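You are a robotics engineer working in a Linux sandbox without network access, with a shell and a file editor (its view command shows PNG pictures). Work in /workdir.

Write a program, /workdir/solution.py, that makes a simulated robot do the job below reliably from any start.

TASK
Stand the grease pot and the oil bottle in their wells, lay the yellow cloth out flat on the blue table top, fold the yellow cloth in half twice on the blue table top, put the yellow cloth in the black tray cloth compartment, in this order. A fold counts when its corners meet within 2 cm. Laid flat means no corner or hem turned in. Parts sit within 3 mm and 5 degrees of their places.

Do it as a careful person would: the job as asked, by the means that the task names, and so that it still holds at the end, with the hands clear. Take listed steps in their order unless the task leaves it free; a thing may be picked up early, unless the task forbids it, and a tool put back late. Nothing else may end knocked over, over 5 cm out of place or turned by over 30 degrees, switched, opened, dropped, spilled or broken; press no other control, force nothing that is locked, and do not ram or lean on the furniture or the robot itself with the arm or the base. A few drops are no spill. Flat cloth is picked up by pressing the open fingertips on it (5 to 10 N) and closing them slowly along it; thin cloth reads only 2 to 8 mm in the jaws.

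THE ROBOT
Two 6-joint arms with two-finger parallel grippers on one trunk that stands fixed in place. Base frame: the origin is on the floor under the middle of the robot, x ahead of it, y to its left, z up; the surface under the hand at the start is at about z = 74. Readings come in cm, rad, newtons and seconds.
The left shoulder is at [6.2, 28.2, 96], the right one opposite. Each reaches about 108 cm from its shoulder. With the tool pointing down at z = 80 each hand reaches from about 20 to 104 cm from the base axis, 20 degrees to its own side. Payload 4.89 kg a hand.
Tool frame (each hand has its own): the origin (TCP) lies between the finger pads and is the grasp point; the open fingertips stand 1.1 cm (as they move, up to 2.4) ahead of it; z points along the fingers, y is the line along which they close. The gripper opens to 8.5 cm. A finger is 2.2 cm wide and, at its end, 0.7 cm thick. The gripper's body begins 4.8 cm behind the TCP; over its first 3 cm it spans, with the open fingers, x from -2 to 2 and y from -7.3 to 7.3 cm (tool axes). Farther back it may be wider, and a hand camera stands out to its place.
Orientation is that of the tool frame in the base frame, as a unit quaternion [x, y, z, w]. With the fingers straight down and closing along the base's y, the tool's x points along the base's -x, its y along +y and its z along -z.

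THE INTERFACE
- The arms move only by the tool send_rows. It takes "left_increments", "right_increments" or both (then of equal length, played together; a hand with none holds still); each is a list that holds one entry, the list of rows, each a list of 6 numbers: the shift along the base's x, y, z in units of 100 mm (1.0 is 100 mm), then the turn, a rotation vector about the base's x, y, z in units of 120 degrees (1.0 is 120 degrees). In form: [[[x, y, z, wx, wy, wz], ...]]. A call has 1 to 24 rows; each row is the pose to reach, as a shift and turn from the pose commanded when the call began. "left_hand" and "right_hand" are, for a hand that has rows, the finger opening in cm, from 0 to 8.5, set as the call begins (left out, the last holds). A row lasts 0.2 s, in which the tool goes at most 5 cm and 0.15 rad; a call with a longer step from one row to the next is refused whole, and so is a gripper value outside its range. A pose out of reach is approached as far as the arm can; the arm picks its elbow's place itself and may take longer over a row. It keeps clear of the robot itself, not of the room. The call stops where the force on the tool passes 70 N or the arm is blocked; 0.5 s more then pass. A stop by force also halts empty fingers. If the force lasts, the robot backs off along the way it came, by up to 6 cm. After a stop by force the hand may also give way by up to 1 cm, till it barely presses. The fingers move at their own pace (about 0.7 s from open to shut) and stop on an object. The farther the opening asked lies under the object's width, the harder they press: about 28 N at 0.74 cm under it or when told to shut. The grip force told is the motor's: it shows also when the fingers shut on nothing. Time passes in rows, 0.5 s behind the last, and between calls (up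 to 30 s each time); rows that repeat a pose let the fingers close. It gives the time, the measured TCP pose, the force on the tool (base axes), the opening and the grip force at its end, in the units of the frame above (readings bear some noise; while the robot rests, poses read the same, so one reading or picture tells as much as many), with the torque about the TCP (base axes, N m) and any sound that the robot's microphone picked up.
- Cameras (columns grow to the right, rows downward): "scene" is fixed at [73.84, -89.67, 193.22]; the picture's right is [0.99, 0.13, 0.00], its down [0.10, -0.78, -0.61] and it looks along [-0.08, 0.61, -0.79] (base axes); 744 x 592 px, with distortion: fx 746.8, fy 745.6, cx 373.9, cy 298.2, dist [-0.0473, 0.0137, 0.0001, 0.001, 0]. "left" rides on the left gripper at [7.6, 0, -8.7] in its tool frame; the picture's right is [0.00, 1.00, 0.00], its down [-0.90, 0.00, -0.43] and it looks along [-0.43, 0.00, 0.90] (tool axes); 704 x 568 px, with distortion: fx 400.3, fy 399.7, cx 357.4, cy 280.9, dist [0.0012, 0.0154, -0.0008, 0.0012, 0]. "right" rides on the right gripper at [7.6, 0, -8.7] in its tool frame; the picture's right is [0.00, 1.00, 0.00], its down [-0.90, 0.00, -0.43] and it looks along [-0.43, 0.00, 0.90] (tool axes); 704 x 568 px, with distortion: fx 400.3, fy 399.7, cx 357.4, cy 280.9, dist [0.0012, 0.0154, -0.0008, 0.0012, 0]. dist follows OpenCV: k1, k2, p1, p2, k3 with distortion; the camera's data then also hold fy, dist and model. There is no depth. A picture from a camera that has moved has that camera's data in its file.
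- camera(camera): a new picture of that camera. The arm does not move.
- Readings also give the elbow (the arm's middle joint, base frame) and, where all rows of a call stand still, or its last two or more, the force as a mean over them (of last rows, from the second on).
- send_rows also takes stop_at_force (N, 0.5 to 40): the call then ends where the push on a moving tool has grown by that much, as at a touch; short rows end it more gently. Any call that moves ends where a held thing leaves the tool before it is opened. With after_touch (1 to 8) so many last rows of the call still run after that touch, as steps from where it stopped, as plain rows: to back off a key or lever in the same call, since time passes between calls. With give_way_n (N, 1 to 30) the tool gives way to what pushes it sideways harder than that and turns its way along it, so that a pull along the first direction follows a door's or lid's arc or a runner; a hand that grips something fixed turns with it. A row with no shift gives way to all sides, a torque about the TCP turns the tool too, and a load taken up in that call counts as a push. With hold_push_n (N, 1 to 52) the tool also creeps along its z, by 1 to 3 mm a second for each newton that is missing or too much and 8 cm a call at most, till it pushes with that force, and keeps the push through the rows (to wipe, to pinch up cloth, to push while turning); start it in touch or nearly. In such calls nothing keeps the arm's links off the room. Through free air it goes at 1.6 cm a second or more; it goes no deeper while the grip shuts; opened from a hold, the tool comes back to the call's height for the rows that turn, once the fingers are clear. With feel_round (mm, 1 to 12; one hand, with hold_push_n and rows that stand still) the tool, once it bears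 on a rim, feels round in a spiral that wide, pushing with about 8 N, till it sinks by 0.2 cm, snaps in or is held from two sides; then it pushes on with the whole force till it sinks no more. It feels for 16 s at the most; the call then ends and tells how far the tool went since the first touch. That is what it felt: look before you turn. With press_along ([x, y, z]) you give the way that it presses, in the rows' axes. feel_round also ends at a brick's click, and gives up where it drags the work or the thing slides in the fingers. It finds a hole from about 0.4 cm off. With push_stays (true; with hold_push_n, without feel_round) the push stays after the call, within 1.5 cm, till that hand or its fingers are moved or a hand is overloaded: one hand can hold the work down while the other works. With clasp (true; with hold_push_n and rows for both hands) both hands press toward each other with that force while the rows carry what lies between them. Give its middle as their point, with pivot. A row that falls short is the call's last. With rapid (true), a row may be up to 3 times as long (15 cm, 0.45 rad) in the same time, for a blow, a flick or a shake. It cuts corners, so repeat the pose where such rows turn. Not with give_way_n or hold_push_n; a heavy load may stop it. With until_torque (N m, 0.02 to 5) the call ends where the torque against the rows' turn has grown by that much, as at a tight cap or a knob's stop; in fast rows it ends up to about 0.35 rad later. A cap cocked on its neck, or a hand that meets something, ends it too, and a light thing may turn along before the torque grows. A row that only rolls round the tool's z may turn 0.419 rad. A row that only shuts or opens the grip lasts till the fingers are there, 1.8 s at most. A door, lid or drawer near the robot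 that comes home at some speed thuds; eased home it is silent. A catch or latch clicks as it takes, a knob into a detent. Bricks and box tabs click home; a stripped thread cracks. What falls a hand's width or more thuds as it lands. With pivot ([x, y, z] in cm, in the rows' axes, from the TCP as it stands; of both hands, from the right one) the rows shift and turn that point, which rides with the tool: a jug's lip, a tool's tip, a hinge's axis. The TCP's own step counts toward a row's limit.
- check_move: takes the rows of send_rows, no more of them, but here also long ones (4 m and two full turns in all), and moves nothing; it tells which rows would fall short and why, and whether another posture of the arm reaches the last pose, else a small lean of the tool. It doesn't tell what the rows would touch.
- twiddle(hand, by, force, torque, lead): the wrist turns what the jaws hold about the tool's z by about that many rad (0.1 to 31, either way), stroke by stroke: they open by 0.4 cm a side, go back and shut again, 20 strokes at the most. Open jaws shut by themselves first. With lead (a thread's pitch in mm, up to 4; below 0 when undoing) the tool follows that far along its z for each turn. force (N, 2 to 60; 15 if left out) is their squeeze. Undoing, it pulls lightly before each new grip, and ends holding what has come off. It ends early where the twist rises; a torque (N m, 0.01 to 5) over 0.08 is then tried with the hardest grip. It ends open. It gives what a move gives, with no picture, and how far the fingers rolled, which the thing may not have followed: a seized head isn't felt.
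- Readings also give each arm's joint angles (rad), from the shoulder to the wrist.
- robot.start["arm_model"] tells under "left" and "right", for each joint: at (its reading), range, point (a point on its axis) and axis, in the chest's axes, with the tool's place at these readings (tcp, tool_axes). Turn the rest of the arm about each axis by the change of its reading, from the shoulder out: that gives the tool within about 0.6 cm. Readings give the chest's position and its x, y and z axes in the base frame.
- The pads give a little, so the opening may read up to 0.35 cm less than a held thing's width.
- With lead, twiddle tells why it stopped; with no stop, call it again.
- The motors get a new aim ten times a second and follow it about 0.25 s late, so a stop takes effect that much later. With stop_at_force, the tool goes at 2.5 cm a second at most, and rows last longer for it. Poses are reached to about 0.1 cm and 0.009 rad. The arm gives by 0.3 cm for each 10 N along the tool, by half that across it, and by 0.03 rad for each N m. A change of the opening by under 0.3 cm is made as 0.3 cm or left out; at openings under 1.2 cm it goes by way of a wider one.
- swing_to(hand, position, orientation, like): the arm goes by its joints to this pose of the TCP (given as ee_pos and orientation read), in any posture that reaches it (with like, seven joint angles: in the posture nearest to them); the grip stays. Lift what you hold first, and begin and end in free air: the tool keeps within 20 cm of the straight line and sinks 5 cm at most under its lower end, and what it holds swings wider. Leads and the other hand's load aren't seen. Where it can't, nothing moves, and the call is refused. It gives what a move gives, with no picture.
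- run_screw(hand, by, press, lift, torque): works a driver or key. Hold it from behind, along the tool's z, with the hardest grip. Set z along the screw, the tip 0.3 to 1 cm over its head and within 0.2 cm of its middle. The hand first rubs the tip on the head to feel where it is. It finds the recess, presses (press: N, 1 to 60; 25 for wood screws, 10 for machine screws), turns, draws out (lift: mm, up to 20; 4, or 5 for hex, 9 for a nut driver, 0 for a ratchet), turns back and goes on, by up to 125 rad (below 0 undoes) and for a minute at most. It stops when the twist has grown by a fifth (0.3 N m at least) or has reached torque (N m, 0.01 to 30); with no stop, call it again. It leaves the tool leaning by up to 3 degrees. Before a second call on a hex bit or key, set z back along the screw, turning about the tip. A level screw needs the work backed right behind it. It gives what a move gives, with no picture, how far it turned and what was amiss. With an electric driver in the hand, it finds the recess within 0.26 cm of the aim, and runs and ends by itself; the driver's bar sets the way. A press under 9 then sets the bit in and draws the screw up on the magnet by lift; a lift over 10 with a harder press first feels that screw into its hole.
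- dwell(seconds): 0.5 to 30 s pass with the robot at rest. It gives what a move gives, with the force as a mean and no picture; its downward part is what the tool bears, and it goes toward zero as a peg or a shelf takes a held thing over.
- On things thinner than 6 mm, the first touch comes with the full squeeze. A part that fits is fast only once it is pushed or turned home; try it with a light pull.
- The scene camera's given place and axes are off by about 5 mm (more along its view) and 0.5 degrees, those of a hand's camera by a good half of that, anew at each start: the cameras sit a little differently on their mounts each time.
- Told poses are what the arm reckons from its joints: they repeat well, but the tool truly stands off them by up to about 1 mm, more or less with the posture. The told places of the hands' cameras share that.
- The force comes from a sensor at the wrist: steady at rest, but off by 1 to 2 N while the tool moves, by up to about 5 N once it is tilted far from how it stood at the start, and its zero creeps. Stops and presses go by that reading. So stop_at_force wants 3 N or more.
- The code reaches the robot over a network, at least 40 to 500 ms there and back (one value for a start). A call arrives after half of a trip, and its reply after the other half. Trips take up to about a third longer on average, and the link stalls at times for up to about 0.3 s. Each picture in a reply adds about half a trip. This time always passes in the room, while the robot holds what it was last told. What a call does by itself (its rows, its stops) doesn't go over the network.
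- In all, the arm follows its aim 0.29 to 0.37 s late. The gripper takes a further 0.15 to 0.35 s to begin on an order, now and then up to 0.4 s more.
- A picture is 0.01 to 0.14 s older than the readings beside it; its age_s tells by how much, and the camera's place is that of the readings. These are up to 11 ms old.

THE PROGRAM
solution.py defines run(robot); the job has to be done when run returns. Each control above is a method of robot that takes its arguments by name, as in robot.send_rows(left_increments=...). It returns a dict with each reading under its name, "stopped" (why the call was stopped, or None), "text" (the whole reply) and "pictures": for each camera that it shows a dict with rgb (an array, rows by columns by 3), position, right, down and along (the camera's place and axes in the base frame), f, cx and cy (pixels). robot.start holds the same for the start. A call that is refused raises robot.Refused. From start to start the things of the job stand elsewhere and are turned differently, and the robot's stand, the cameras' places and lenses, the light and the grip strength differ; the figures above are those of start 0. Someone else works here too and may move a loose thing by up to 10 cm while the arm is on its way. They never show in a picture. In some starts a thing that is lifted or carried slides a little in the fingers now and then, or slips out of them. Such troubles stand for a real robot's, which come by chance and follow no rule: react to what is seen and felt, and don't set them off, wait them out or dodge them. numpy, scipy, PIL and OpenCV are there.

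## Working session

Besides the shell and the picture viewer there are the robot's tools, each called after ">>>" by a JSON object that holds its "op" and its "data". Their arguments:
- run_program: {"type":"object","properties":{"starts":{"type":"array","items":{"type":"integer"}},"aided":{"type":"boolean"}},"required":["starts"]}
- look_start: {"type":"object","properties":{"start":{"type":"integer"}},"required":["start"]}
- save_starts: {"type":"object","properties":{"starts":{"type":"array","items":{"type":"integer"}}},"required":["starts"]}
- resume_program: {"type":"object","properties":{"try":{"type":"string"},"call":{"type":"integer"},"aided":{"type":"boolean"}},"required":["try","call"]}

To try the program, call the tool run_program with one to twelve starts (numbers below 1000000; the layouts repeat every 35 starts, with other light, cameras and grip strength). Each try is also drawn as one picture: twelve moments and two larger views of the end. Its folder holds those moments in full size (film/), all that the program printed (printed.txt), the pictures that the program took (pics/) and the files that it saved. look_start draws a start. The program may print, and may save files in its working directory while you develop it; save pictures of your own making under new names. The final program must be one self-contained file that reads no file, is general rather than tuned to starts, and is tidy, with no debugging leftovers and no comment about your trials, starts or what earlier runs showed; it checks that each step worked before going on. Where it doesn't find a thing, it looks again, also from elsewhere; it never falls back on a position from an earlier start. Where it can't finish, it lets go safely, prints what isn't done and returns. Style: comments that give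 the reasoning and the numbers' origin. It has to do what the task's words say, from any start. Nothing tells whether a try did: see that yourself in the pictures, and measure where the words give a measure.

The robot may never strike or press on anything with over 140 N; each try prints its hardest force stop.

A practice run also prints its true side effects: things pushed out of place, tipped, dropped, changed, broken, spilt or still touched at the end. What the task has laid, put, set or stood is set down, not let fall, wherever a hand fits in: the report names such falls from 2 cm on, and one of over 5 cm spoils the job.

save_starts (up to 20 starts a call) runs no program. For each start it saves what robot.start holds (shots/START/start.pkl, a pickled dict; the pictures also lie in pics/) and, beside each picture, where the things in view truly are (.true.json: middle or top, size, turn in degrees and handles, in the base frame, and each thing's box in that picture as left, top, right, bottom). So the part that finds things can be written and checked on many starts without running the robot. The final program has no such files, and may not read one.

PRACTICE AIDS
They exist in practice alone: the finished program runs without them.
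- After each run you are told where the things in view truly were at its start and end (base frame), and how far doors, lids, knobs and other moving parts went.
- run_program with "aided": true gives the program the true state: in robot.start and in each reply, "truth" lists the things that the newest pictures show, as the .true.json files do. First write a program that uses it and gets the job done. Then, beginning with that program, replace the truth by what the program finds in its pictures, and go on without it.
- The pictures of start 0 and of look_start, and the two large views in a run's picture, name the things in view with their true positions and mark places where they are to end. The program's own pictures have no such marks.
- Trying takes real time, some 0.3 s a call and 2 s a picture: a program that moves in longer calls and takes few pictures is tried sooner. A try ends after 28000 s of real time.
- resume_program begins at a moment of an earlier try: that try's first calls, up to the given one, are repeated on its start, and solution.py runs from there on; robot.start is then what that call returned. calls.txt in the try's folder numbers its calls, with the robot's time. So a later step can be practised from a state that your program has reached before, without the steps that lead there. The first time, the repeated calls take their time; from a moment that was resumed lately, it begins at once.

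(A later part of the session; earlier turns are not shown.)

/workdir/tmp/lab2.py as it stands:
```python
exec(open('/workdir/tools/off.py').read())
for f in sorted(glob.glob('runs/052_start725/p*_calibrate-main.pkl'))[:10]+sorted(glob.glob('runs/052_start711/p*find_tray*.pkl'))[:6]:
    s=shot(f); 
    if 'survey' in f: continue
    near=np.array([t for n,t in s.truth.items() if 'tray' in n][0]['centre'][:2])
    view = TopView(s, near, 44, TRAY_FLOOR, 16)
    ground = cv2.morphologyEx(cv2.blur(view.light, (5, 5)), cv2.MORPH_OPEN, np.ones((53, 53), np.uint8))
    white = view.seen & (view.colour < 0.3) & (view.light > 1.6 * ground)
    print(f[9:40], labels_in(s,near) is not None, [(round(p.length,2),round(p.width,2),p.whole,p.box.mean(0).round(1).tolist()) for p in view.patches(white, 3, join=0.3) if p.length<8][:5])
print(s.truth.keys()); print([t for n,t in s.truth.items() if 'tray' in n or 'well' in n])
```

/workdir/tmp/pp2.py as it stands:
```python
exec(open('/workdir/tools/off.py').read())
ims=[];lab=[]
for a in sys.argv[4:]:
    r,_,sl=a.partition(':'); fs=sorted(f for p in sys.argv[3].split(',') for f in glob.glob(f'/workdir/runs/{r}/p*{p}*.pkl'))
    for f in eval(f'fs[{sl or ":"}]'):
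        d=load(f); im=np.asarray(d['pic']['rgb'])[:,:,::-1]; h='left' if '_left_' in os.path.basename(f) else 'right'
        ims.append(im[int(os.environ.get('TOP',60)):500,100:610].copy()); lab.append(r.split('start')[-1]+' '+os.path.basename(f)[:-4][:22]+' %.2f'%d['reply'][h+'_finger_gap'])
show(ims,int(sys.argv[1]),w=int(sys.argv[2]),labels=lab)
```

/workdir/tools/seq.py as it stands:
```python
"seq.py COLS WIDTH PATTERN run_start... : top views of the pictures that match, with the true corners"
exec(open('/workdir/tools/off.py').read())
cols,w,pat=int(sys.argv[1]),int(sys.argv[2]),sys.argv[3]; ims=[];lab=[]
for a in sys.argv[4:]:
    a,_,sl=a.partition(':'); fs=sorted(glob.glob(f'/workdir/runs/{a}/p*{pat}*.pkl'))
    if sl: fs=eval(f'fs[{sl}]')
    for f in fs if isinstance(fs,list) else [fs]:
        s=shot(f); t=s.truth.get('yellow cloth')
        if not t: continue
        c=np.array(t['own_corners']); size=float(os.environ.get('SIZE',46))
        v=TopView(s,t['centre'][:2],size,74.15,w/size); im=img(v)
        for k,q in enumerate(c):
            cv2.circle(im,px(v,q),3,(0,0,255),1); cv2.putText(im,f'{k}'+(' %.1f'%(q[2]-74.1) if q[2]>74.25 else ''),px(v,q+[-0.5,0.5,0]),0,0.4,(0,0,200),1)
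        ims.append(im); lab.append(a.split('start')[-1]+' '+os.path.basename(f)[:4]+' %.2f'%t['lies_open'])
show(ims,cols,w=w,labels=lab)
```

```bash
cd /workdir; sed -i "s/near=np.array(.*/near=np.array(s.truth['black tray']['centre'][:2])/; /^print(s.truth.keys/d" tmp/lab2.py; python3 tmp/lab2.py
```

```text
start725/p005_left_calibrate-ma False [(6.88, 2.0, True, [41.5, -7.9]), (4.38, 1.56, True, [27.6, -0.5]), (2.94, 1.62, True, [27.6, -15.9])]
start725/p007_left_calibrate-ma True [(7.0, 2.12, True, [41.7, -8.3]), (4.38, 1.5, True, [27.8, -0.9]), (3.08, 2.8, True, [18.4, -5.7]), (2.94, 1.69, True, [27.7, -16.3]), (2.27, 2.23, False, [18.2, 7.8])]
start725/p009_left_calibrate-ma False [(6.81, 2.06, True, [41.9, -8.1]), (6.62, 3.62, False, [38.8, -21.7]), (4.31, 1.44, True, [28.1, -0.8])]
start725/p011_left_calibrate-ma True [(7.0, 2.12, True, [42.3, -7.9]), (4.44, 1.5, True, [28.4, -0.5]), (2.94, 1.56, True, [28.3, -15.9])]
start725/p013_left_calibrate-ma False [(6.81, 2.06, True, [42.0, -7.5]), (4.38, 3.5, False, [27.6, -11.2]), (6.88, 1.31, False, [17.5, -4.4]), (4.31, 1.5, True, [28.2, -0.1])]
start725/p015_right_calibrate-m True [(7.15, 2.16, True, [42.4, -7.9]), (4.5, 1.5, True, [28.0, -0.3]), (2.69, 2.06, True, [18.1, -4.0])]
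start725/p017_right_calibrate-m True [(7.25, 2.19, True, [42.5, -7.6]), (4.56, 1.56, True, [28.1, -0.0])]
start725/p019_right_calibrate-m True [(7.12, 2.12, True, [42.2, -7.4]), (4.5, 1.5, True, [27.7, 0.1]), (6.57, 5.13, False, [27.0, -6.0])]
start725/p021_right_calibrate-m True [(7.12, 2.19, True, [42.0, -7.4]), (4.56, 1.56, True, [27.5, 0.2])]
start725/p023_right_calibrate-m True [(7.09, 2.09, True, [41.9, -7.7]), (4.56, 1.56, True, [27.4, -0.1])]
start711/p027_left_find_tray-st True [(6.3, 5.29, True, [32.6, 19.1]), (6.88, 2.69, False, [26.5, 13.6]), (7.06, 2.12, True, [47.0, 17.4]), (5.21, 4.05, True, [31.7, 13.1]), (4.62, 1.62, True, [32.7, 25.1])]
start711/p043_left_find_tray-in False [(6.88, 2.69, False, [26.5, 13.6]), (7.06, 2.06, True, [47.0, 17.4]), (5.39, 4.07, False, [31.6, 13.1]), (5.12, 2.19, True, [33.0, 25.3])]
start711/p045_left_find_tray-in False [(7.12, 2.19, True, [47.0, 17.5]), (5.15, 4.02, True, [31.7, 13.3]), (5.42, 2.02, True, [32.6, 25.2]), (3.0, 1.69, True, [32.6, 9.3])]
start711/p050_left_find_tray-in False [(7.9, 4.22, True, [32.0, 11.7]), (7.25, 2.25, True, [47.0, 17.5]), (5.21, 2.12, True, [32.7, 25.4])]
```

```bash
cd /workdir; for s in 701 712 703; do echo "=== $s"; grep -v '^   #' runs/052_start$s/log.txt | grep -v -E '^(PART|LOWER|INWELL|PLAN|  )' | sed -E 's/\(\[\[[-0-9., ]+\], \[[-0-9., ]+\], \[[-0-9., ]+\], \[[-0-9., ]+\]\], /(/' | cut -c1-170; done
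```

```text
=== 701
CALIB 10 [42.07 12.15] -0.002 0.09 [ 19.8 -48.5] [90.2 25.2]
CLOTH 206 (0.24, 81.1) [(3.0, '0:0.6'), (5.2, '2:0.3'), (5.3, '1:4.5'), (5.5, '0:6.3'), (7.2, '1:5.3'), (13.8, '0:3.4'), (22.4, '3:0.1')]
PAIR 1.99 [([51.1, -11.3], 5.2, '2:0.3'), ([54.6, -27.0], 3.0, '0:0.6')] -0.2 flip
PINCH [(0.0, 19.8), (0.22, 24.8)]
CLOTH 216 (0.26, 81.0) [(2.7, '1:5.9'), (5.4, '1:7.5'), (5.4, '3:0.4'), (6.3, '2:0.5'), (7.2, '3:2.2'), (7.7, '1:5.2'), (9.4, '0:0.3'), (10.2, '0:5.6')]
PAIR 2.99 [([55.2, -19.7], 5.4, '1:7.5'), ([38.0, -26.4], 7.2, '3:2.2')] 1.2 flip
PINCH [(0.37, 24.8), (0.0, 20.5)]
CLOTH 264 (0.28, 79.4) [(1.0, '3:0.3'), (2.5, '3:5.0'), (3.4, '3:5.8'), (5.9, '0:0.8'), (6.1, '2:5.0'), (6.5, '2:0.6'), (9.0, '0:7.3')]
PAIR 2.17 [([57.3, -26.6], 5.9, '0:0.8'), ([34.3, -23.3], 3.4, '3:5.8')] 1.7 flip
PINCH [(0.0, 20.1), (0.22, 20.4)]
CLOTH 273 (0.29, 79.3) [(0.8, '3:0.2'), (4.0, '2:5.5'), (4.4, '3:7.2'), (6.9, '2:0.3'), (7.8, '1:6.5'), (9.3, '0:0.4'), (11.7, '0:6.1')]
PAIR 2.14 [([52.8, -14.8], 4.0, '2:5.5'), ([33.8, -22.3], 4.4, '3:7.2')] 1.2 
PINCH [(0.07, 24.9), (0.93, 24.9)]
CLOTH 280 (0.3, 78.6) [(0.7, '3:0.2'), (6.2, '3:7.4'), (6.9, '1:5.6'), (7.1, '2:0.3'), (7.9, '1:6.6'), (8.2, '0:0.3')]
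PAIR 3.0 [([50.1, -10.1], 7.1, '2:0.3'), ([33.9, -22.8], 6.2, '3:7.4')] 0.9 
PINCH [(0.0, 19.9), (0.3, 6.0)]
CLOTH 284 (0.31, 78.4) [(1.1, '3:0.3'), (6.2, '1:5.5'), (6.4, '2:0.3'), (7.9, '1:6.6'), (8.9, '2:8.8'), (8.9, '0:0.4'), (12.6, '0:7.5')]
PAIR 3.22 [([50.1, -10.2], 6.4, '2:0.3'), ([57.1, -26.8], 8.9, '0:0.4')] -0.4 flip
PINCH [(0.0, 20.5), (0.11, 24.8)]
CLOTH 288 (0.31, 78.8) [(1.4, '3:0.2'), (6.3, '1:5.6'), (6.8, '2:0.3'), (7.0, '1:6.6'), (7.7, '2:8.6'), (9.7, '0:0.8'), (12.0, '0:6.8')]
PAIR 3.4 [([41.7, -11.9], 7.7, '2:8.6'), ([56.1, -27.5], 9.7, '0:0.8')] -0.7 flip
PINCH [(0.18, 25.0), (0.0, 18.4)]
CLOTH 291 (0.31, 78.8) [(1.1, '3:0.2'), (6.6, '1:5.5'), (7.1, '2:0.4'), (8.7, '0:6.1'), (9.1, '0:0.6'), (11.7, '1:8.6')]
PAIR 3.23 [([50.2, -9.5], 7.1, '2:0.4'), ([50.0, -27.5], 8.7, '0:6.1')] 0.0 flip
PINCH [(0.0, 20.2), (0.15, 24.9)]
CLOTH 293 (0.31, 78.1) [(1.0, '3:0.2'), (6.4, '1:5.7'), (7.2, '2:0.4'), (8.6, '0:0.5'), (11.2, '2:8.6')]
PAIR 3.47 [([50.4, -9.5], 7.2, '2:0.4'), ([39.0, -29.4], 12.0, '3:4.6')] 0.5 
PINCH [(0.0, 20.4), (0.0, 14.8)]
Traceback (most recent call last):
<run_path>.Trouble: the cloth does not come to lie flat

EXC cloth does not come to lie flat")
<run_path>.Trouble: the cloth does not come to lie flat

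=== 712
CALIB 10 [57.05 17.24] 0.002 0.14 [ 34.8 -43. ] [105.   30.5]
CLOTH 265 (0.26, 81.6) [(1.5, '3:1.2'), (3.0, '2:0.1'), (3.8, '2:11.2'), (4.3, '0:3.2'), (7.5, '2:2.8')]
PAIR 0.5 [([66.7, 4.7], 3.0, '2:0.1'), ([61.7, -17.4], 1.5, '3:1.2')] 0.2 
PINCH [(0.0, 27.6), (0.32, 35.9)]
CLOTH 267 (0.27, 81.4) [(1.7, '2:0.1'), (2.2, '3:1.0'), (3.3, '0:3.4'), (6.0, '1:6.6')]
PAIR 0.84 [([66.8, 4.8], 1.7, '2:0.1'), ([73.8, -13.2], 3.3, '0:3.4')] -0.4 flip
PINCH [(0.24, 35.8), (0.24, 11.6)]
TAUT 41.9 [0.24, 0.24] 0.2
CLOTH 561 (0.57, 76.0) [(0.6, '1:0.1'), (2.8, '0:0.6'), (3.9, '2:0.9'), (7.8, '2:3.8')]
PAIR 0.12 [([65.9, -19.1], 0.6, '1:0.1'), ([44.3, -39.6], 2.8, '0:0.6')] 0.8 flip
PINCH [(0.28, 4.3), (0.17, 0.0)]
TAUT 24.8 [0.24, 0.0] 0.2
CLOTH 332 (0.33, 77.1) [(3.0, '2:1.8'), (3.8, '3:15.2'), (3.8, '0:11.2'), (8.6, '1:1.1')]
PAIR 1.5 [([75.1, -6.2], 3.0, '2:1.8'), ([69.7, -25.2], 3.8, '3:15.2')] 0.3 flip
PINCH [(0.0, 29.0), (0.21, 27.3)]
CLOTH 332 (0.33, 76.7) [(2.1, '2:0.2'), (5.2, '0:11.4'), (6.9, '0:1.0'), (8.3, '1:1.1')]
PAIR 1.57 [([74.2, -6.3], 2.1, '2:0.2'), ([74.7, -22.7], 5.2, '0:11.4')] -0.0 flip
PINCH [(0.17, 36.3), (0.24, 35.3)]
TAUT 32.0 [0.17, 0.24] 0.2
CLOTH 455 (0.46, 77.4) [(2.0, '1:0.3'), (3.1, '0:6.9'), (4.1, '0:4.6'), (4.5, '2:0.2')]
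PAIR 0.68 [([67.5, -20.8], 2.0, '1:0.3'), ([42.0, -32.1], 3.1, '0:6.9')] 1.2 flip
PINCH [(0.59, 24.4), (0.32, 8.3)]
TAUT 32.3 [0.21, 0.32] 0.2
CLOTH 610 (0.61, 77.0) [(1.4, '3:0.8'), (2.0, '2:0.4'), (2.6, '1:1.1'), (3.9, '0:11.1'), (6.1, '0:11.5')]
PAIR -0.13 [([71.9, -10.0], 2.0, '2:0.4'), ([56.5, -31.8], 1.4, '3:0.8')] 0.6 flip
PINCH [(0.49, 4.4), (0.1, 35.3)]
TAUT 21.8 [0.24, 0.07] 0.2
Traceback (most recent call last):
<run_path>.Trouble: the cloth is not to be seen in full

EXC cloth is not to be seen in full")
<run_path>.Trouble: the cloth is not to be seen in full

=== 703
CALIB 10 [57.09 12.35] 0.002 0.15 [ 34.8 -48. ] [104.5  25.5]
CLOTH 262 (0.26, 80.7) [(1.1, '3:0.3'), (2.6, '2:0.8'), (3.3, '2:3.8'), (3.4, '0:2.9'), (3.6, '0:3.6'), (4.1, '1:6.6'), (7.4, '2:8.3')]
PAIR 0.63 [([56.7, 1.0], 3.3, '2:3.8'), ([59.2, -20.0], 1.1, '3:0.3')] -0.1 
PINCH [(0.57, 3.3), (0.29, 7.5)]
TAUT 17.0 [0.0, 0.29] 0.2
CLOTH 468 (0.46, 79.7) [(1.4, '3:0.4'), (1.8, '0:4.9'), (2.0, '0:8.0'), (4.0, '2:1.1')]
PAIR -0.28 [([71.1, -4.8], 1.8, '0:4.9'), ([44.7, -21.2], 1.4, '3:0.4')] 1.0 
PINCH [(0.31, 21.8), (0.31, 22.1)]
TAUT 30.3 [0.31, 0.29] 0.2
CLOTH 868 (0.87, 75.7) [(1.4, '1:0.3'), (2.0, '0:4.5'), (2.4, '2:0.3'), (3.2, '3:0.2')]
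PAIR -0.2 [([68.9, -2.4], 1.4, '1:0.3'), ([72.8, -32.5], 2.4, '2:0.3')] -0.1 flip
PINCH [(0.13, 22.5), (0.31, 1.9)]
TAUT 29.8 [0.13, 0.29] 0.2
CLOTH 976 (0.98, 75.4) [(0.9, '3:0.1'), (1.1, '1:0.1'), (1.1, '0:0.2'), (1.3, '2:0.3')]
TIP 0 0.14 0.14 3:0.5/0.0
TIP 1 0.94 0.43 0:0.9/0.3
TIP 2 0.17 0.0 1:0.1/0.0
TIP 3 0.55 1.1 2:0.4/1.3
TIP 1 0.99 0.32 0:0.9/0.3
TIP 3 0.09 0.55 2:0.2/0.6
QUAD 977 [30.3 31.8 31.7 31.4] [0.1 0.3 0.7 0.1] [0.2 0.3 0.3 0.1] shear 0.8 2:0.2/0.6 3:0.5/0.0 0:0.9/0.3 1:0.3/0.0
PAIR -0.68 [([75.9, -6.6], 1.6, '0:0.2'), ([72.8, -38.1], 0.8, '3:0.1')] 0.1 flip
PINCH [(0.29, 5.0), (0.65, 4.8)]
TAUT 27.8 [0.29, 0.0] 0.2
CLOTH 300 (0.3, 77.8) [(2.5, '0:0.5'), (3.0, '1:13.6')]
PAIR 2.22 [([44.9, -19.1], 2.5, '0:0.5'), ([75.1, -17.4], 12.0, '1:1.1')] -1.6 flip
PINCH [(0.0, 17.0), (0.39, 21.9)]
CLOTH 300 (0.3, 77.3) [(1.7, '0:0.4'), (3.3, '1:12.0'), (4.7, '3:3.3'), (5.1, '0:3.6')]
PAIR 1.07 [([71.4, -15.3], 4.7, '3:3.3'), ([45.0, -18.7], 1.7, '0:0.4')] 1.4 
PINCH [(0.16, 21.3), (0.21, 21.9)]
TAUT 37.4 [0.16, 0.16] 0.2
CLOTH 519 (0.52, 77.9) [(1.2, '3:0.3'), (4.9, '2:10.1'), (6.7, '0:0.7')]
PAIR 0.63 [([45.4, 0.1], 4.9, '2:10.1'), ([67.6, -20.7], 1.2, '3:0.3')] -0.8 flip
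PINCH [(0.21, 21.4), (0.23, 19.8)]
TAUT 30.6 [0.16, 0.23] 0.2
CLOTH 717 (0.72, 76.8) [(3.4, '0:0.7'), (5.1, '1:1.6'), (5.4, '1:1.7'), (5.8, '2:8.0'), (7.4, '3:0.8')]
PAIR 1.47 [([60.4, 0.1], 5.4, '1:1.7'), ([72.3, -28.3], 3.4, '0:0.7')] -0.4 flip
PINCH [(0.23, 22.0), (0.29, 5.8)]
TAUT 28.7 [0.23, 0.29] 0.2
CLOTH 967 (0.97, 75.8) [(1.4, '3:0.3'), (2.0, '2:0.6'), (2.4, '0:0.3'), (4.1, '1:1.6'), (7.5, '1:3.9')]
TIP 0 -0.17 0.11 3:0.5/0.0
TIP 1 0.96 0.21 2:0.8/0.0
TIP 2 2.4 0.62 1:3.8/1.7
TIP 3 -0.46 0.65 0:5.3/0.7
TIP 1 0.67 0.11 2:0.7/0.0
TIP 2 2.16 0.93 1:2.8/2.0
TIP 2 2.34 0.65 1:3.5/2.0
QUAD 965 [31.5 31.1 30.5 31.5] [2.3 0.  0.2 0.4] [0.3 0.1 0.3 0.8] shear 0.3 1:3.6/2.0 0:0.4/0.6 3:0.5/0.0 2:0.6/0.0
PAIR -0.27 [([67.5, -29.0], 1.7, '3:0.3'), ([36.6, -29.9], 1.6, '0:0.2')] 1.5 flip
PINCH [(0.29, 6.8), (0.29, 9.3)]
TAUT 28.9 [0.29, 0.29] 0.2
Traceback (most recent call last):
<run_path>.Trouble: the cloth does not come to lie flat

EXC cloth does not come to lie flat")
<run_path>.Trouble: the cloth does not come to lie flat
```

```bash
cd /workdir; SIZE=60 python3 tools/seq.py 7 270 find_cloth 052_start701 052_start712
```

```text
(no output)
```

View /workdir/tmp/m.jpg

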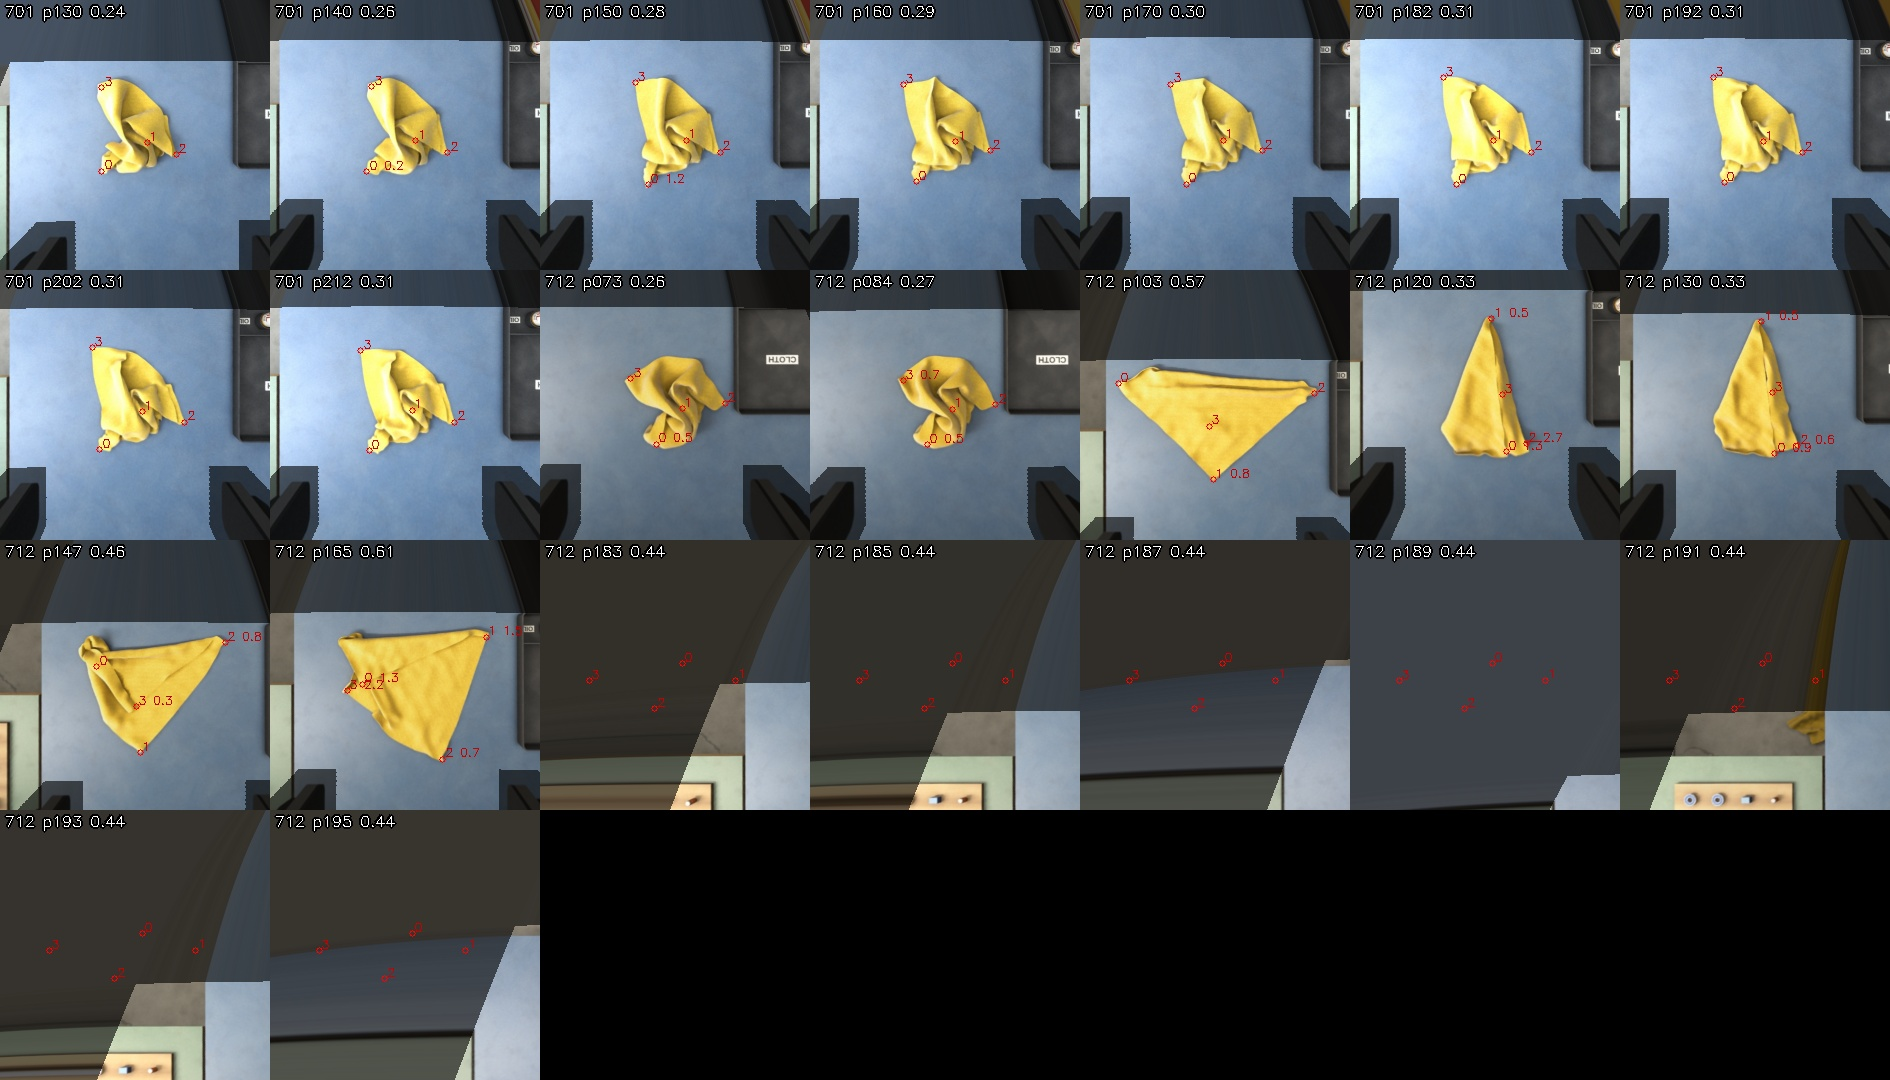

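```bash
cd /workdir; grep -B5 '^PINCH' runs/052_start701/log.txt | grep -v PIC | cut -c1-250 | sed -E 's/\[ *[0-9]+\] t=[0-9.]+ //' | head -60
```

```text
   #134 n=3   l [50.07, -12.29, 75.48, -0.85, -0.0, 0.0] F[0.2, -0.4, 0.7] g2.63/0.1 | r [53.15, -25.91, 75.52, 1.76, 0.0, 0.0] F[-0.2, -0.3, 0.8] g2.63/0.1 
   #135 n=6  {'stop_at_force': 4} l [50.0, -12.26, 74.35, -0.85, -0.0, 0.0] F[0.3, 0.3, 1.4] g2.63/0.1 | r [53.13, -25.88, 74.42, 1.75, -0.0, -0.0] F[-0.5, 0.0, 2.6] g2.66/0.5 stopped in row 5 (right hand): the force on the tool chang
   #136 n=2  {'hold_push_n': 6} l [50.0, -12.27, 74.28, -0.85, -0.0, -0.0] F[0.1, 0.9, 4.4] g2.63/0.3 | r [53.14, -25.87, 74.39, 1.75, -0.0, 0.0] F[-0.8, 0.1, 5.0] g2.66/0.7 
   #137 n=1 {'left': 0, 'right': 0}  l [49.96, -12.27, 74.24, -0.85, -0.0, -0.0] F[-0.6, -0.2, 3.9] g0.0/19.8 | r [53.08, -25.89, 74.4, 1.75, 0.0, -0.0] F[-1.3, -0.4, 5.7] g0.22/24.8 
PINCH [(0.0, 19.8), (0.22, 24.8)]
--
   #144 n=3   l [53.78, -20.08, 75.42, -1.33, -0.0, -0.0] F[0.0, 0.2, 0.5] g2.48/0.1 | r [36.52, -26.47, 75.44, 1.6, 0.0, 0.0] F[0.1, 0.2, 0.6] g2.55/0.0 
   #145 n=6  {'stop_at_force': 4} l [53.84, -20.11, 74.36, -1.33, -0.0, -0.0] F[0.3, 0.5, 2.2] g2.48/0.1 | r [36.52, -26.43, 74.15, 1.6, 0.0, 0.0] F[0.0, 0.5, 0.2] g2.55/0.1 stopped in row 5 (left hand): the force on the tool changed 
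   #146 n=2  {'hold_push_n': 6} l [53.82, -20.11, 74.32, -1.33, -0.0, -0.0] F[1.1, 0.4, 4.3] g2.48/0.2 | r [36.54, -26.45, 74.08, 1.6, 0.01, 0.0] F[-2.3, -0.1, 8.5] g2.59/0.9 
   #147 n=1 {'left': 0, 'right': 0}  l [53.79, -20.21, 74.51, -1.33, -0.0, -0.01] F[-0.2, -1.3, 7.1] g0.37/24.8 | r [36.54, -26.43, 74.09, 1.6, 0.01, 0.0] F[-2.2, 1.2, 23.3] g0.0/20.5 
PINCH [(0.37, 24.8), (0.0, 20.5)]
--
   #154 n=3   l [55.98, -26.05, 75.49, -2.0, -0.0, -0.0] F[-0.5, 0.4, 0.8] g2.44/0.1 | r [35.83, -22.25, 75.42, -0.16, -0.0, 0.01] F[-0.2, 0.0, 0.6] g2.59/0.0 
   #155 n=6  {'stop_at_force': 4} l [55.95, -26.03, 74.39, -2.0, -0.01, -0.0] F[0.0, 1.0, 2.4] g2.48/0.4 | r [35.81, -22.28, 74.11, -0.15, 0.01, 0.0] F[-0.7, 0.4, 1.5] g2.59/0.1 stopped in row 5 (left hand): the force on the tool chan
   #156 n=2  {'hold_push_n': 6} l [55.95, -26.03, 74.36, -2.0, -0.0, -0.0] F[-0.2, 1.1, 4.4] g2.48/0.8 | r [35.81, -22.26, 74.09, -0.15, 0.01, 0.0] F[-0.3, 0.1, 3.9] g2.59/0.0 
   #157 n=1 {'left': 0, 'right': 0}  l [55.93, -26.02, 74.24, -1.99, -0.01, -0.0] F[0.2, 0.1, 1.9] g0.0/20.1 | r [35.83, -22.27, 74.15, -0.15, 0.0, -0.0] F[-0.4, -0.5, 1.0] g0.22/20.4 stopped in row 1 (right hand): the force on the to
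PINCH [(0.0, 20.1), (0.22, 20.4)]
--
   #164 n=3   l [51.67, -15.8, 75.51, -0.83, -0.0, 0.0] F[0.1, 0.2, 0.7] g2.48/0.1 | r [35.32, -22.64, 75.45, 1.4, 0.0, -0.0] F[-0.2, 0.4, 0.8] g2.63/0.1 
   #165 n=6  {'stop_at_force': 4} l [51.82, -15.84, 74.47, -0.84, -0.0, -0.0] F[-0.6, 0.5, 2.8] g2.48/0.0 | r [35.37, -22.6, 74.36, 1.4, 0.0, -0.0] F[-0.2, 0.4, 0.2] g2.63/0.1 stopped in row 5 (left hand): the force on the tool change
   #166 n=2  {'hold_push_n': 6} l [51.76, -15.85, 74.46, -0.84, -0.0, -0.0] F[-0.1, 0.5, 4.0] g2.48/0.0 | r [35.34, -22.62, 74.16, 1.4, 0.01, -0.0] F[0.4, 1.9, 4.8] g2.63/0.7 
   #167 n=1 {'left': 0, 'right': 0}  l [51.71, -15.95, 74.43, -0.84, -0.0, -0.01] F[-1.8, -0.9, 4.4] g0.07/24.9 | r [35.46, -22.62, 74.2, 1.4, 0.0, 0.0] F[2.6, 0.9, 5.4] g0.93/24.9 
PINCH [(0.07, 24.9), (0.93, 24.9)]
--
   #175 n=6  {'stop_at_force': 4} l [49.05, -11.15, 74.19, -0.81, -0.0, -0.0] F[-0.3, 0.3, 2.5] g2.48/0.2 | r [35.42, -23.08, 74.14, 1.37, 0.0, 0.0] F[0.0, -0.3, 1.0] g2.63/0.0 stopped in row 6 (left hand): the force on the tool chang
   #176 n=2  {'hold_push_n': 6} l [49.06, -11.16, 74.18, -0.81, -0.0, 0.0] F[-0.5, 1.1, 4.9] g2.48/0.3 | r [35.48, -23.09, 74.08, 1.37, 0.01, -0.0] F[-0.8, -0.5, 6.8] g2.66/0.1 
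   #177 n=1 {'left': 0, 'right': 0}  l [49.02, -11.21, 74.19, -0.81, -0.0, -0.0] F[-1.2, -0.1, 4.9] g0.0/20.0 | r [35.48, -23.07, 74.14, 1.37, 0.01, 0.0] F[-2.2, -0.2, 13.5] g0.44/8.8 
   #178 n=1   l [49.02, -11.11, 74.24, -0.81, -0.0, -0.0] F[-0.2, -0.4, 1.8] g0.0/20.1 | r [35.42, -23.07, 74.16, 1.37, 0.01, 0.0] F[0.1, 0.9, 3.2] g0.3/5.8 
   #179 n=4   l [49.04, -11.11, 74.25, -0.81, -0.0, -0.0] F[0.0, -0.3, 1.3] g0.0/19.9 | r [35.4, -23.06, 74.18, 1.37, 0.01, 0.0] F[0.3, 0.6, 2.3] g0.3/6.0 
PINCH [(0.0, 19.9), (0.3, 6.0)]
--
   #186 n=3   l [49.03, -11.15, 75.47, -0.83, -0.0, -0.0] F[-0.3, 0.1, 0.5] g2.48/0.0 | r [55.71, -26.07, 75.39, 1.07, 0.0, 0.0] F[-0.3, 0.4, 0.7] g2.55/0.1 
   #187 n=6  {'stop_at_force': 4} l [49.0, -11.23, 74.28, -0.83, -0.01, -0.0] F[0.1, 0.2, 1.1] g2.48/0.0 | r [55.82, -26.1, 74.32, 1.07, 0.0, 0.0] F[0.3, 0.2, 2.0] g2.55/0.2 stopped in row 5 (right hand): the force on the tool changed
   #188 n=2  {'hold_push_n': 6} l [48.99, -11.25, 74.2, -0.83, -0.0, -0.0] F[-0.6, 0.8, 3.9] g2.52/0.3 | r [55.84, -26.1, 74.27, 1.07, 0.0, 0.0] F[0.3, -0.1, 4.5] g2.55/0.0 
   #189 n=1 {'left': 0, 'right': 0}  l [48.98, -11.28, 74.21, -0.82, -0.0, 0.0] F[-0.9, -0.5, 3.2] g0.0/20.5 | r [55.73, -26.0, 74.2, 1.06, -0.0, 0.0] F[-1.3, 0.8, 3.7] g0.11/24.8 
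PINCH [(0.0, 20.5), (0.11, 24.8)]
--
   #196 n=3   l [42.55, -13.01, 75.49, 0.62, 0.0, 0.0] F[0.2, 0.5, 0.2] g2.48/0.0 | r [55.12, -26.32, 75.39, 0.67, 0.0, -0.0] F[-0.5, 0.7, 0.5] g2.59/0.0 
   #197 n=6  {'stop_at_force': 4} l [42.66, -13.09, 74.26, 0.62, -0.0, -0.0] F[-0.5, 0.4, 2.5] g2.48/0.1 | r [55.15, -26.3, 74.32, 0.66, 0.0, 0.0] F[-0.9, 0.3, 1.9] g2.59/0.2 stopped in row 5 (right hand): the force on the tool change
   #198 n=2  {'hold_push_n': 6} l [42.66, -13.09, 74.23, 0.62, -0.0, -0.0] F[-1.0, 0.9, 4.4] g2.48/0.2 | r [55.14, -26.3, 74.29, 0.66, 0.0, 0.0] F[-0.6, -0.1, 4.4] g2.59/0.7 
   #199 n=1 {'left': 0, 'right': 0}  l [42.67, -13.1, 74.27, 0.62, 0.0, -0.01] F[1.3, -0.1, 5.3] g0.18/25.0 | r [55.13, -26.25, 74.23, 0.66, -0.0, 0.0] F[-1.1, 1.7, 4.3] g0.0/18.4 
PINCH [(0.18, 25.0), (0.0, 18.4)]
--
   #206 n=3   l [49.15, -10.58, 75.45, -0.77, -0.0, -0.0] F[-0.2, 0.3, 0.5] g2.48/0.0 | r [49.21, -26.19, 75.43, 0.48, 0.0, -0.0] F[-0.4, 0.1, 0.6] g2.55/0.0 
   #207 n=6  {'stop_at_force': 4} l [49.14, -10.58, 74.21, -0.76, -0.0, -0.0] F[-0.6, 0.4, 2.3] g2.48/0.3 | r [49.3, -26.22, 74.24, 0.48, 0.0, 0.0] F[-0.6, -0.1, 2.4] g2.55/0.2 stopped in row 5 (left hand): the force on the tool chang
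   #208 n=2  {'hold_push_n': 6} l [49.14, -10.59, 74.18, -0.76, -0.0, -0.0] F[-0.7, 1.1, 5.4] g2.48/0.0 | r [49.3, -26.22, 74.21, 0.48, 0.0, 0.0] F[-0.9, -0.1, 4.9] g2.59/0.3 
   #209 n=1 {'left': 0, 'right': 0}  l [49.13, -10.62, 74.2, -0.76, 0.0, -0.0] F[-1.4, -1.0, 4.6] g0.0/20.2 | r [49.29, -26.22, 74.19, 0.48, 0.01, 0.0] F[-0.6, 0.3, 5.4] g0.15/24.9 
PINCH [(0.0, 20.2), (0.15, 24.9)]
--
   #217 n=6  {'stop_at_force': 4} l [49.28, -10.52, 74.21, -0.81, 0.0, 0.0] F[-0.8, 0.6, 3.0] g2.52/0.7 | r [38.79, -27.94, 74.12, 0.13, 0.0, 0.0] F[-0.4, 0.1, 0.4] g2.63/0.1 stopped in row 5 (left hand): the force on the tool changed
   #218 n=2  {'hold_push_n': 6} l [49.26, -10.52, 74.2, -0.81, 0.0, -0.0] F[-0.8, 0.8, 4.6] g2.48/0.0 | r [38.73, -27.95, 74.08, 0.13, 0.0, 0.0] F[-0.6, 0.2, 1.1] g2.74/1.1 
   #219 n=1 {'left': 0, 'right': 0}  l [49.24, -10.56, 74.22, -0.81, 0.0, -0.0] F[-0.4, 0.1, 2.4] g0.0/20.1 | r [38.76, -27.95, 74.16, 0.13, 0.0, -0.0] F[-1.0, 0.4, 1.0] g0.52/0.0 stopped in row 1 (right hand): the force on the tool p
   #220 n=1   l [49.24, -10.59, 74.38, -0.81, 0.0, -0.0] F[0.1, -0.1, 0.5] g0.0/20.0 | r [38.82, -27.96, 74.3, 0.13, 0.0, -0.0] F[-0.4, 0.7, 0.3] g0.0/14.7 
   #221 n=4   l [49.24, -10.6, 74.39, -0.81, 0.0, -0.0] F[-0.2, 0.0, 0.6] g0.0/20.4 | r [38.82, -27.97, 74.31, 0.13, 0.0, -0.0] F[-0.1, 0.4, 0.3] g0.0/14.8 
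PINCH [(0.0, 20.4), (0.0, 14.8)]
```

```bash
cd /workdir; for s in 705 724; do echo "== $s"; sed -n '/FLAT DONE/,$p' runs/052_start$s/log.txt | grep -v '^   #' | cut -c1-160 | grep -v '^  '; done; sed -n '/FLAT DONE/,$p' runs/052_start724/log.txt | grep -B5 '^PINCH' | grep -v PIC | cut -c1-250 | sed -E 's/\[ *[0-9]+\] t=[0-9.]+ //'
```

```text
== 705
FLAT DONE
FOLD plan ('left', 'right') 0.2 [[-1.53, 0.0, 0.0], [1.61, 0.0, 0.0]] [[0.2, 0.01], [0.2, 0.01]]
PINCH [(0.21, 28.2), (0.23, 28.0)]
SHIFT left [-0.19 -0.83] True
SHIFT right [-0.73  0.5 ] True
SHAPE carried1 481 [31.8 14.9 31.8 15.3] [0.  0.1 0.1 0. ] [0.2 0.2 0.1 0.2] [ 52.3 -21.1]
FOLD1 carried1 T-B [ 0.9 -0.3  1.1] [0.1 0.9 0. ] z [0.8 0.7]
SHAPE smoothed1 485 [31.9 15.2 31.8 15.3] [0.  0.5 0.1 0. ] [0.2 0.1 0.1 0.1] [ 52.2 -21.1]
FOLD1 smoothed1 T-B [-0.2 -0.4  0.3] [0.5 1.  0.2] z [0.6 0. ]
FOLD plan ('right', 'left') 0.6 [[0.06, 0.0, 0.0], [-3.08, -0.2, -0.01]] [[-0.03, 0.6], [0.18, -0.0]]
PINCH [(0.0, 21.7), (0.0, 22.3)]
FOLD plan ('right', 'left') 0.6 [[0.06, 0.0, 0.0], [-3.08, -0.2, -0.01]] [[-0.03, 0.6], [0.18, -0.0]]
PINCH [(0.0, 22.3), (0.0, 21.3)]
FOLD plan ('right', 'left') 0.6 [[0.06, 0.0, 0.0], [-3.08, -0.2, -0.01]] [[-0.03, 0.6], [0.18, -0.0]]
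PINCH [(0.0, 22.5), (0.0, 20.1)]
== 724
FLAT DONE
FOLD plan ('left', 'right') 0.4 [[1.54, -0.02, -0.48], [1.54, 0.0, 0.0]] [[0.38, -0.49], [0.4, -0.01]]
PINCH [(0.0, 27.8), (0.24, 35.2)]
FOLD plan ('left', 'right') 0.4 [[1.56, -0.01, -0.48], [1.56, 0.0, 0.0]] [[0.39, -0.49], [0.4, -0.01]]
PINCH [(0.0, 27.7), (0.24, 34.4)]
FOLD plan ('left', 'right') 0.4 [[1.57, -0.0, -0.48], [1.57, 0.0, 0.0]] [[0.4, -0.48], [0.4, -0.0]]
PINCH [(0.0, 26.9), (0.24, 35.0)]
Traceback (most recent call last):
AttributeError: 'NoneType' object has no attribute 'outline'

EXC                ^^^^^^^^^^^^^
AttributeError: 'NoneType' object has no attribute 'outline'

   #216 n=3   l [75.54, -27.03, 75.85, 1.54, -0.01, -0.48] F[0.0, -0.6, 0.4] g2.48/0.2 | r [75.22, -55.46, 75.34, 1.54, 0.0, 0.0] F[0.6, 0.6, 0.3] g2.56/0.1 
   #217 n=5  {'stop_at_force': 4} l [75.45, -27.01, 74.64, 1.54, -0.01, -0.48] F[-0.2, -0.5, 1.6] g2.48/0.0 | r [75.28, -55.49, 74.05, 1.54, 0.0, 0.0] F[0.8, 0.4, 1.1] g2.6/0.7 stopped in row 5 (left hand): the force on the tool chang
   #218 n=2  {'hold_push_n': 6} l [75.47, -27.04, 74.62, 1.54, -0.01, -0.48] F[-0.8, 0.8, 5.3] g2.52/1.0 | r [75.3, -55.48, 74.02, 1.54, 0.0, 0.0] F[-0.2, 1.0, 7.6] g2.6/1.4 
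   #219 n=1 {'left': 0, 'right': 0}  l [75.51, -27.15, 74.61, 1.53, -0.01, -0.48] F[-1.0, -0.6, 5.5] g0.0/27.8 | r [75.24, -55.52, 74.04, 1.54, -0.0, 0.0] F[-2.8, 0.5, 9.1] g0.24/35.2 
PINCH [(0.0, 27.8), (0.24, 35.2)]
--
   #227 n=3   l [75.71, -26.8, 75.89, 1.56, -0.0, -0.48] F[-0.5, -0.3, 0.6] g2.48/0.1 | r [75.86, -55.62, 75.34, 1.56, 0.0, -0.0] F[1.0, 0.1, 0.4] g2.65/0.1 
   #228 n=5  {'stop_at_force': 4} l [75.6, -26.82, 74.6, 1.56, -0.0, -0.48] F[-0.1, -0.3, 1.3] g2.48/0.1 | r [75.88, -55.62, 74.03, 1.56, -0.0, -0.0] F[0.7, 0.5, 1.3] g2.65/0.3 stopped in row 5 (left hand): the force on the tool chang
   #229 n=2  {'hold_push_n': 6} l [75.62, -26.87, 74.6, 1.56, -0.0, -0.48] F[-0.2, 1.0, 3.5] g2.52/0.2 | r [75.89, -55.61, 74.01, 1.56, -0.0, -0.0] F[0.0, 0.8, 6.1] g2.67/0.7 
   #230 n=1 {'left': 0, 'right': 0}  l [75.61, -26.93, 74.6, 1.55, -0.01, -0.48] F[-1.0, -0.5, 5.3] g0.0/27.7 | r [75.85, -55.63, 74.04, 1.56, -0.0, -0.0] F[-1.1, 0.4, 5.5] g0.24/34.4 
PINCH [(0.0, 27.7), (0.24, 34.4)]
--
   #238 n=3   l [75.8, -26.73, 75.94, 1.58, -0.0, -0.48] F[0.1, -0.7, 0.5] g2.48/0.1 | r [76.47, -55.62, 75.46, 1.57, 0.0, -0.0] F[0.9, 0.2, 0.0] g2.65/0.0 
   #239 n=6  {'stop_at_force': 4} l [75.87, -26.8, 74.6, 1.57, 0.0, -0.48] F[-0.3, -0.8, 1.7] g2.48/0.6 | r [76.42, -55.63, 74.03, 1.57, -0.0, -0.0] F[1.1, 0.3, 1.7] g2.65/0.5 stopped in row 6 (left hand): the force on the tool change
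   #240 n=2  {'hold_push_n': 6} l [75.89, -26.84, 74.58, 1.57, 0.0, -0.48] F[-0.4, 1.1, 5.2] g2.52/0.4 | r [76.43, -55.63, 74.01, 1.57, -0.0, -0.0] F[0.9, 0.7, 5.6] g2.65/0.6 
   #241 n=1 {'left': 0, 'right': 0}  l [75.88, -26.99, 74.61, 1.57, 0.0, -0.48] F[0.0, -1.7, 5.4] g0.0/26.9 | r [76.39, -55.64, 74.07, 1.57, 0.0, -0.0] F[0.4, 0.5, 6.0] g0.24/35.0 
PINCH [(0.0, 26.9), (0.24, 35.0)]
```

```bash
cd /workdir; grep -n -A32 '^def press_on\|^def pinch\b\|^def pinch(' dev/old_e_cloth_029.txt | head -120; for r in $(ls runs | cut -d_ -f1 | sort -u); do n=$(cat runs/${r}_*/log.txt 2>/dev/null | grep -c '^PINCH'); e=$(cat runs/${r}_*/log.txt 2>/dev/null | grep '^PINCH' | grep -cE '\(0\.0[0-8]?,'); d=$(ls -d runs/${r}_* | wc -l); [ $n -gt 0 ] && echo "$r starts=$d pinches=$n with_empty=$e"; done
```

```text
151:def press_on(body, grips, gap, push):
152-    """Sets the open fingertips down and presses with push newtons."""
153-    lows = {hand: raised(p, -tips_short(gap)) for hand, p in grips.items()}
154-    body.move({hand: raised(p, 1.5) for hand, p in lows.items()}, speed=3)
155-    body.move({hand: raised(p, -1) for hand, p in lows.items()}, speed=0.5, stop_at_force=4)
156-    body.stay(list(grips), 2, hold_push_n=push)
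157-
158-
159-def hover(bench, cloth, grips, gap):
160-    """Takes the hands over their grips; tells whether the cloth still lies there."""
161-    bench.travel({hand: raised(p, 10) for hand, p in grips.items()}, dict.fromkeys(grips, gap))
162-    return all(lies_as_seen(bench, hand, cloth, p[:2]) for hand, p in grips.items())
163-
164-
165-def holding(body, hands):
166-    return [hand for hand in hands if body.gap(hand) > EMPTY]
167-
168-
169-def shut_on_cloth(body, hands):
170-    """Shuts the pressing fingers; if one hand comes up empty, all let go."""
171-    body.set_jaws(dict.fromkeys(hands, 0))
172-    if min(map(body.squeeze, hands)) < 15:  # the fingertips stick on the table short of the full squeeze
173-        body.move({hand: raised(body.at(hand), 0.2) for hand in hands})
174-        body.stay(hands, 4)
175-    log('PINCH', [(body.gap(hand), body.squeeze(hand)) for hand in hands])  # DEV
176-    if len(holding(body, hands)) < len(hands):
177-        body.set_jaws(dict.fromkeys(hands, 2.5))
178-        return False
179-    return True
180-
181-
182-def passable(bench, ways, margin=1.0):
183-    """Whether the hands' poses are all in reach and clear of the room and of each other."""
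026 starts=12 pinches=57 with_empty=0
028 starts=12 pinches=12 with_empty=0
029 starts=12 pinches=98 with_empty=14
030 starts=12 pinches=67 with_empty=15
035 starts=1 pinches=1 with_empty=1
036 starts=1 pinches=1 with_empty=1
037 starts=1 pinches=1 with_empty=1
038 starts=1 pinches=1 with_empty=1
039 starts=1 pinches=1 with_empty=0
042 starts=1 pinches=2 with_empty=0
043 starts=1 pinches=1 with_empty=0
044 starts=1 pinches=1 with_empty=0
045 starts=1 pinches=1 with_empty=0
046 starts=1 pinches=1 with_empty=0
047 starts=1 pinches=2 with_empty=0
048 starts=1 pinches=2 with_empty=0
049 starts=1 pinches=2 with_empty=0
050 starts=1 pinches=3 with_empty=1
051 starts=1 pinches=1 with_empty=0
052 starts=12 pinches=61 with_empty=23
```

```bash
cd /workdir; ls runs/052_start705 | tail -32 | head -24 | tr '\n' ' '; python3 tmp/pp2.py 6 300 lies_as_seen-hover,scooped 052_start705:-12: 052_start724:-6: 052_start701:0:6
```

```text
p318_right_tip_of-settle_tips.pkl p320_right_find_cloth-settle_tips.pkl p322_left_lies_as_seen-<genexpr>-hover.pkl p323_right_lies_as_seen-<genexpr>-hover.pkl p329_left_lifted.pkl p330_right_lifted.pkl p332_left_shift_of-carry_over-fold_in_half.pkl p333_right_shift_of-carry_over-fold_in_half.pkl p335_left_held.pkl p336_right_held.pkl p340_right_find_cloth-fold_in_half.pkl p342_right_sm0.pkl p350_right_sm0.pkl p358_right_find_cloth-fold_in_half.pkl p363_right_lies_as_seen-<genexpr>-hover.pkl p364_left_lies_as_seen-<genexpr>-hover.pkl p372_left_scooped.pkl p373_right_scooped.pkl p380_right_find_cloth-main.pkl p385_right_lies_as_seen-<genexpr>-hover.pkl p386_left_lies_as_seen-<genexpr>-hover.pkl p394_left_scooped.pkl p395_right_scooped.pkl p402_right_find_cloth-main.pkl 
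```

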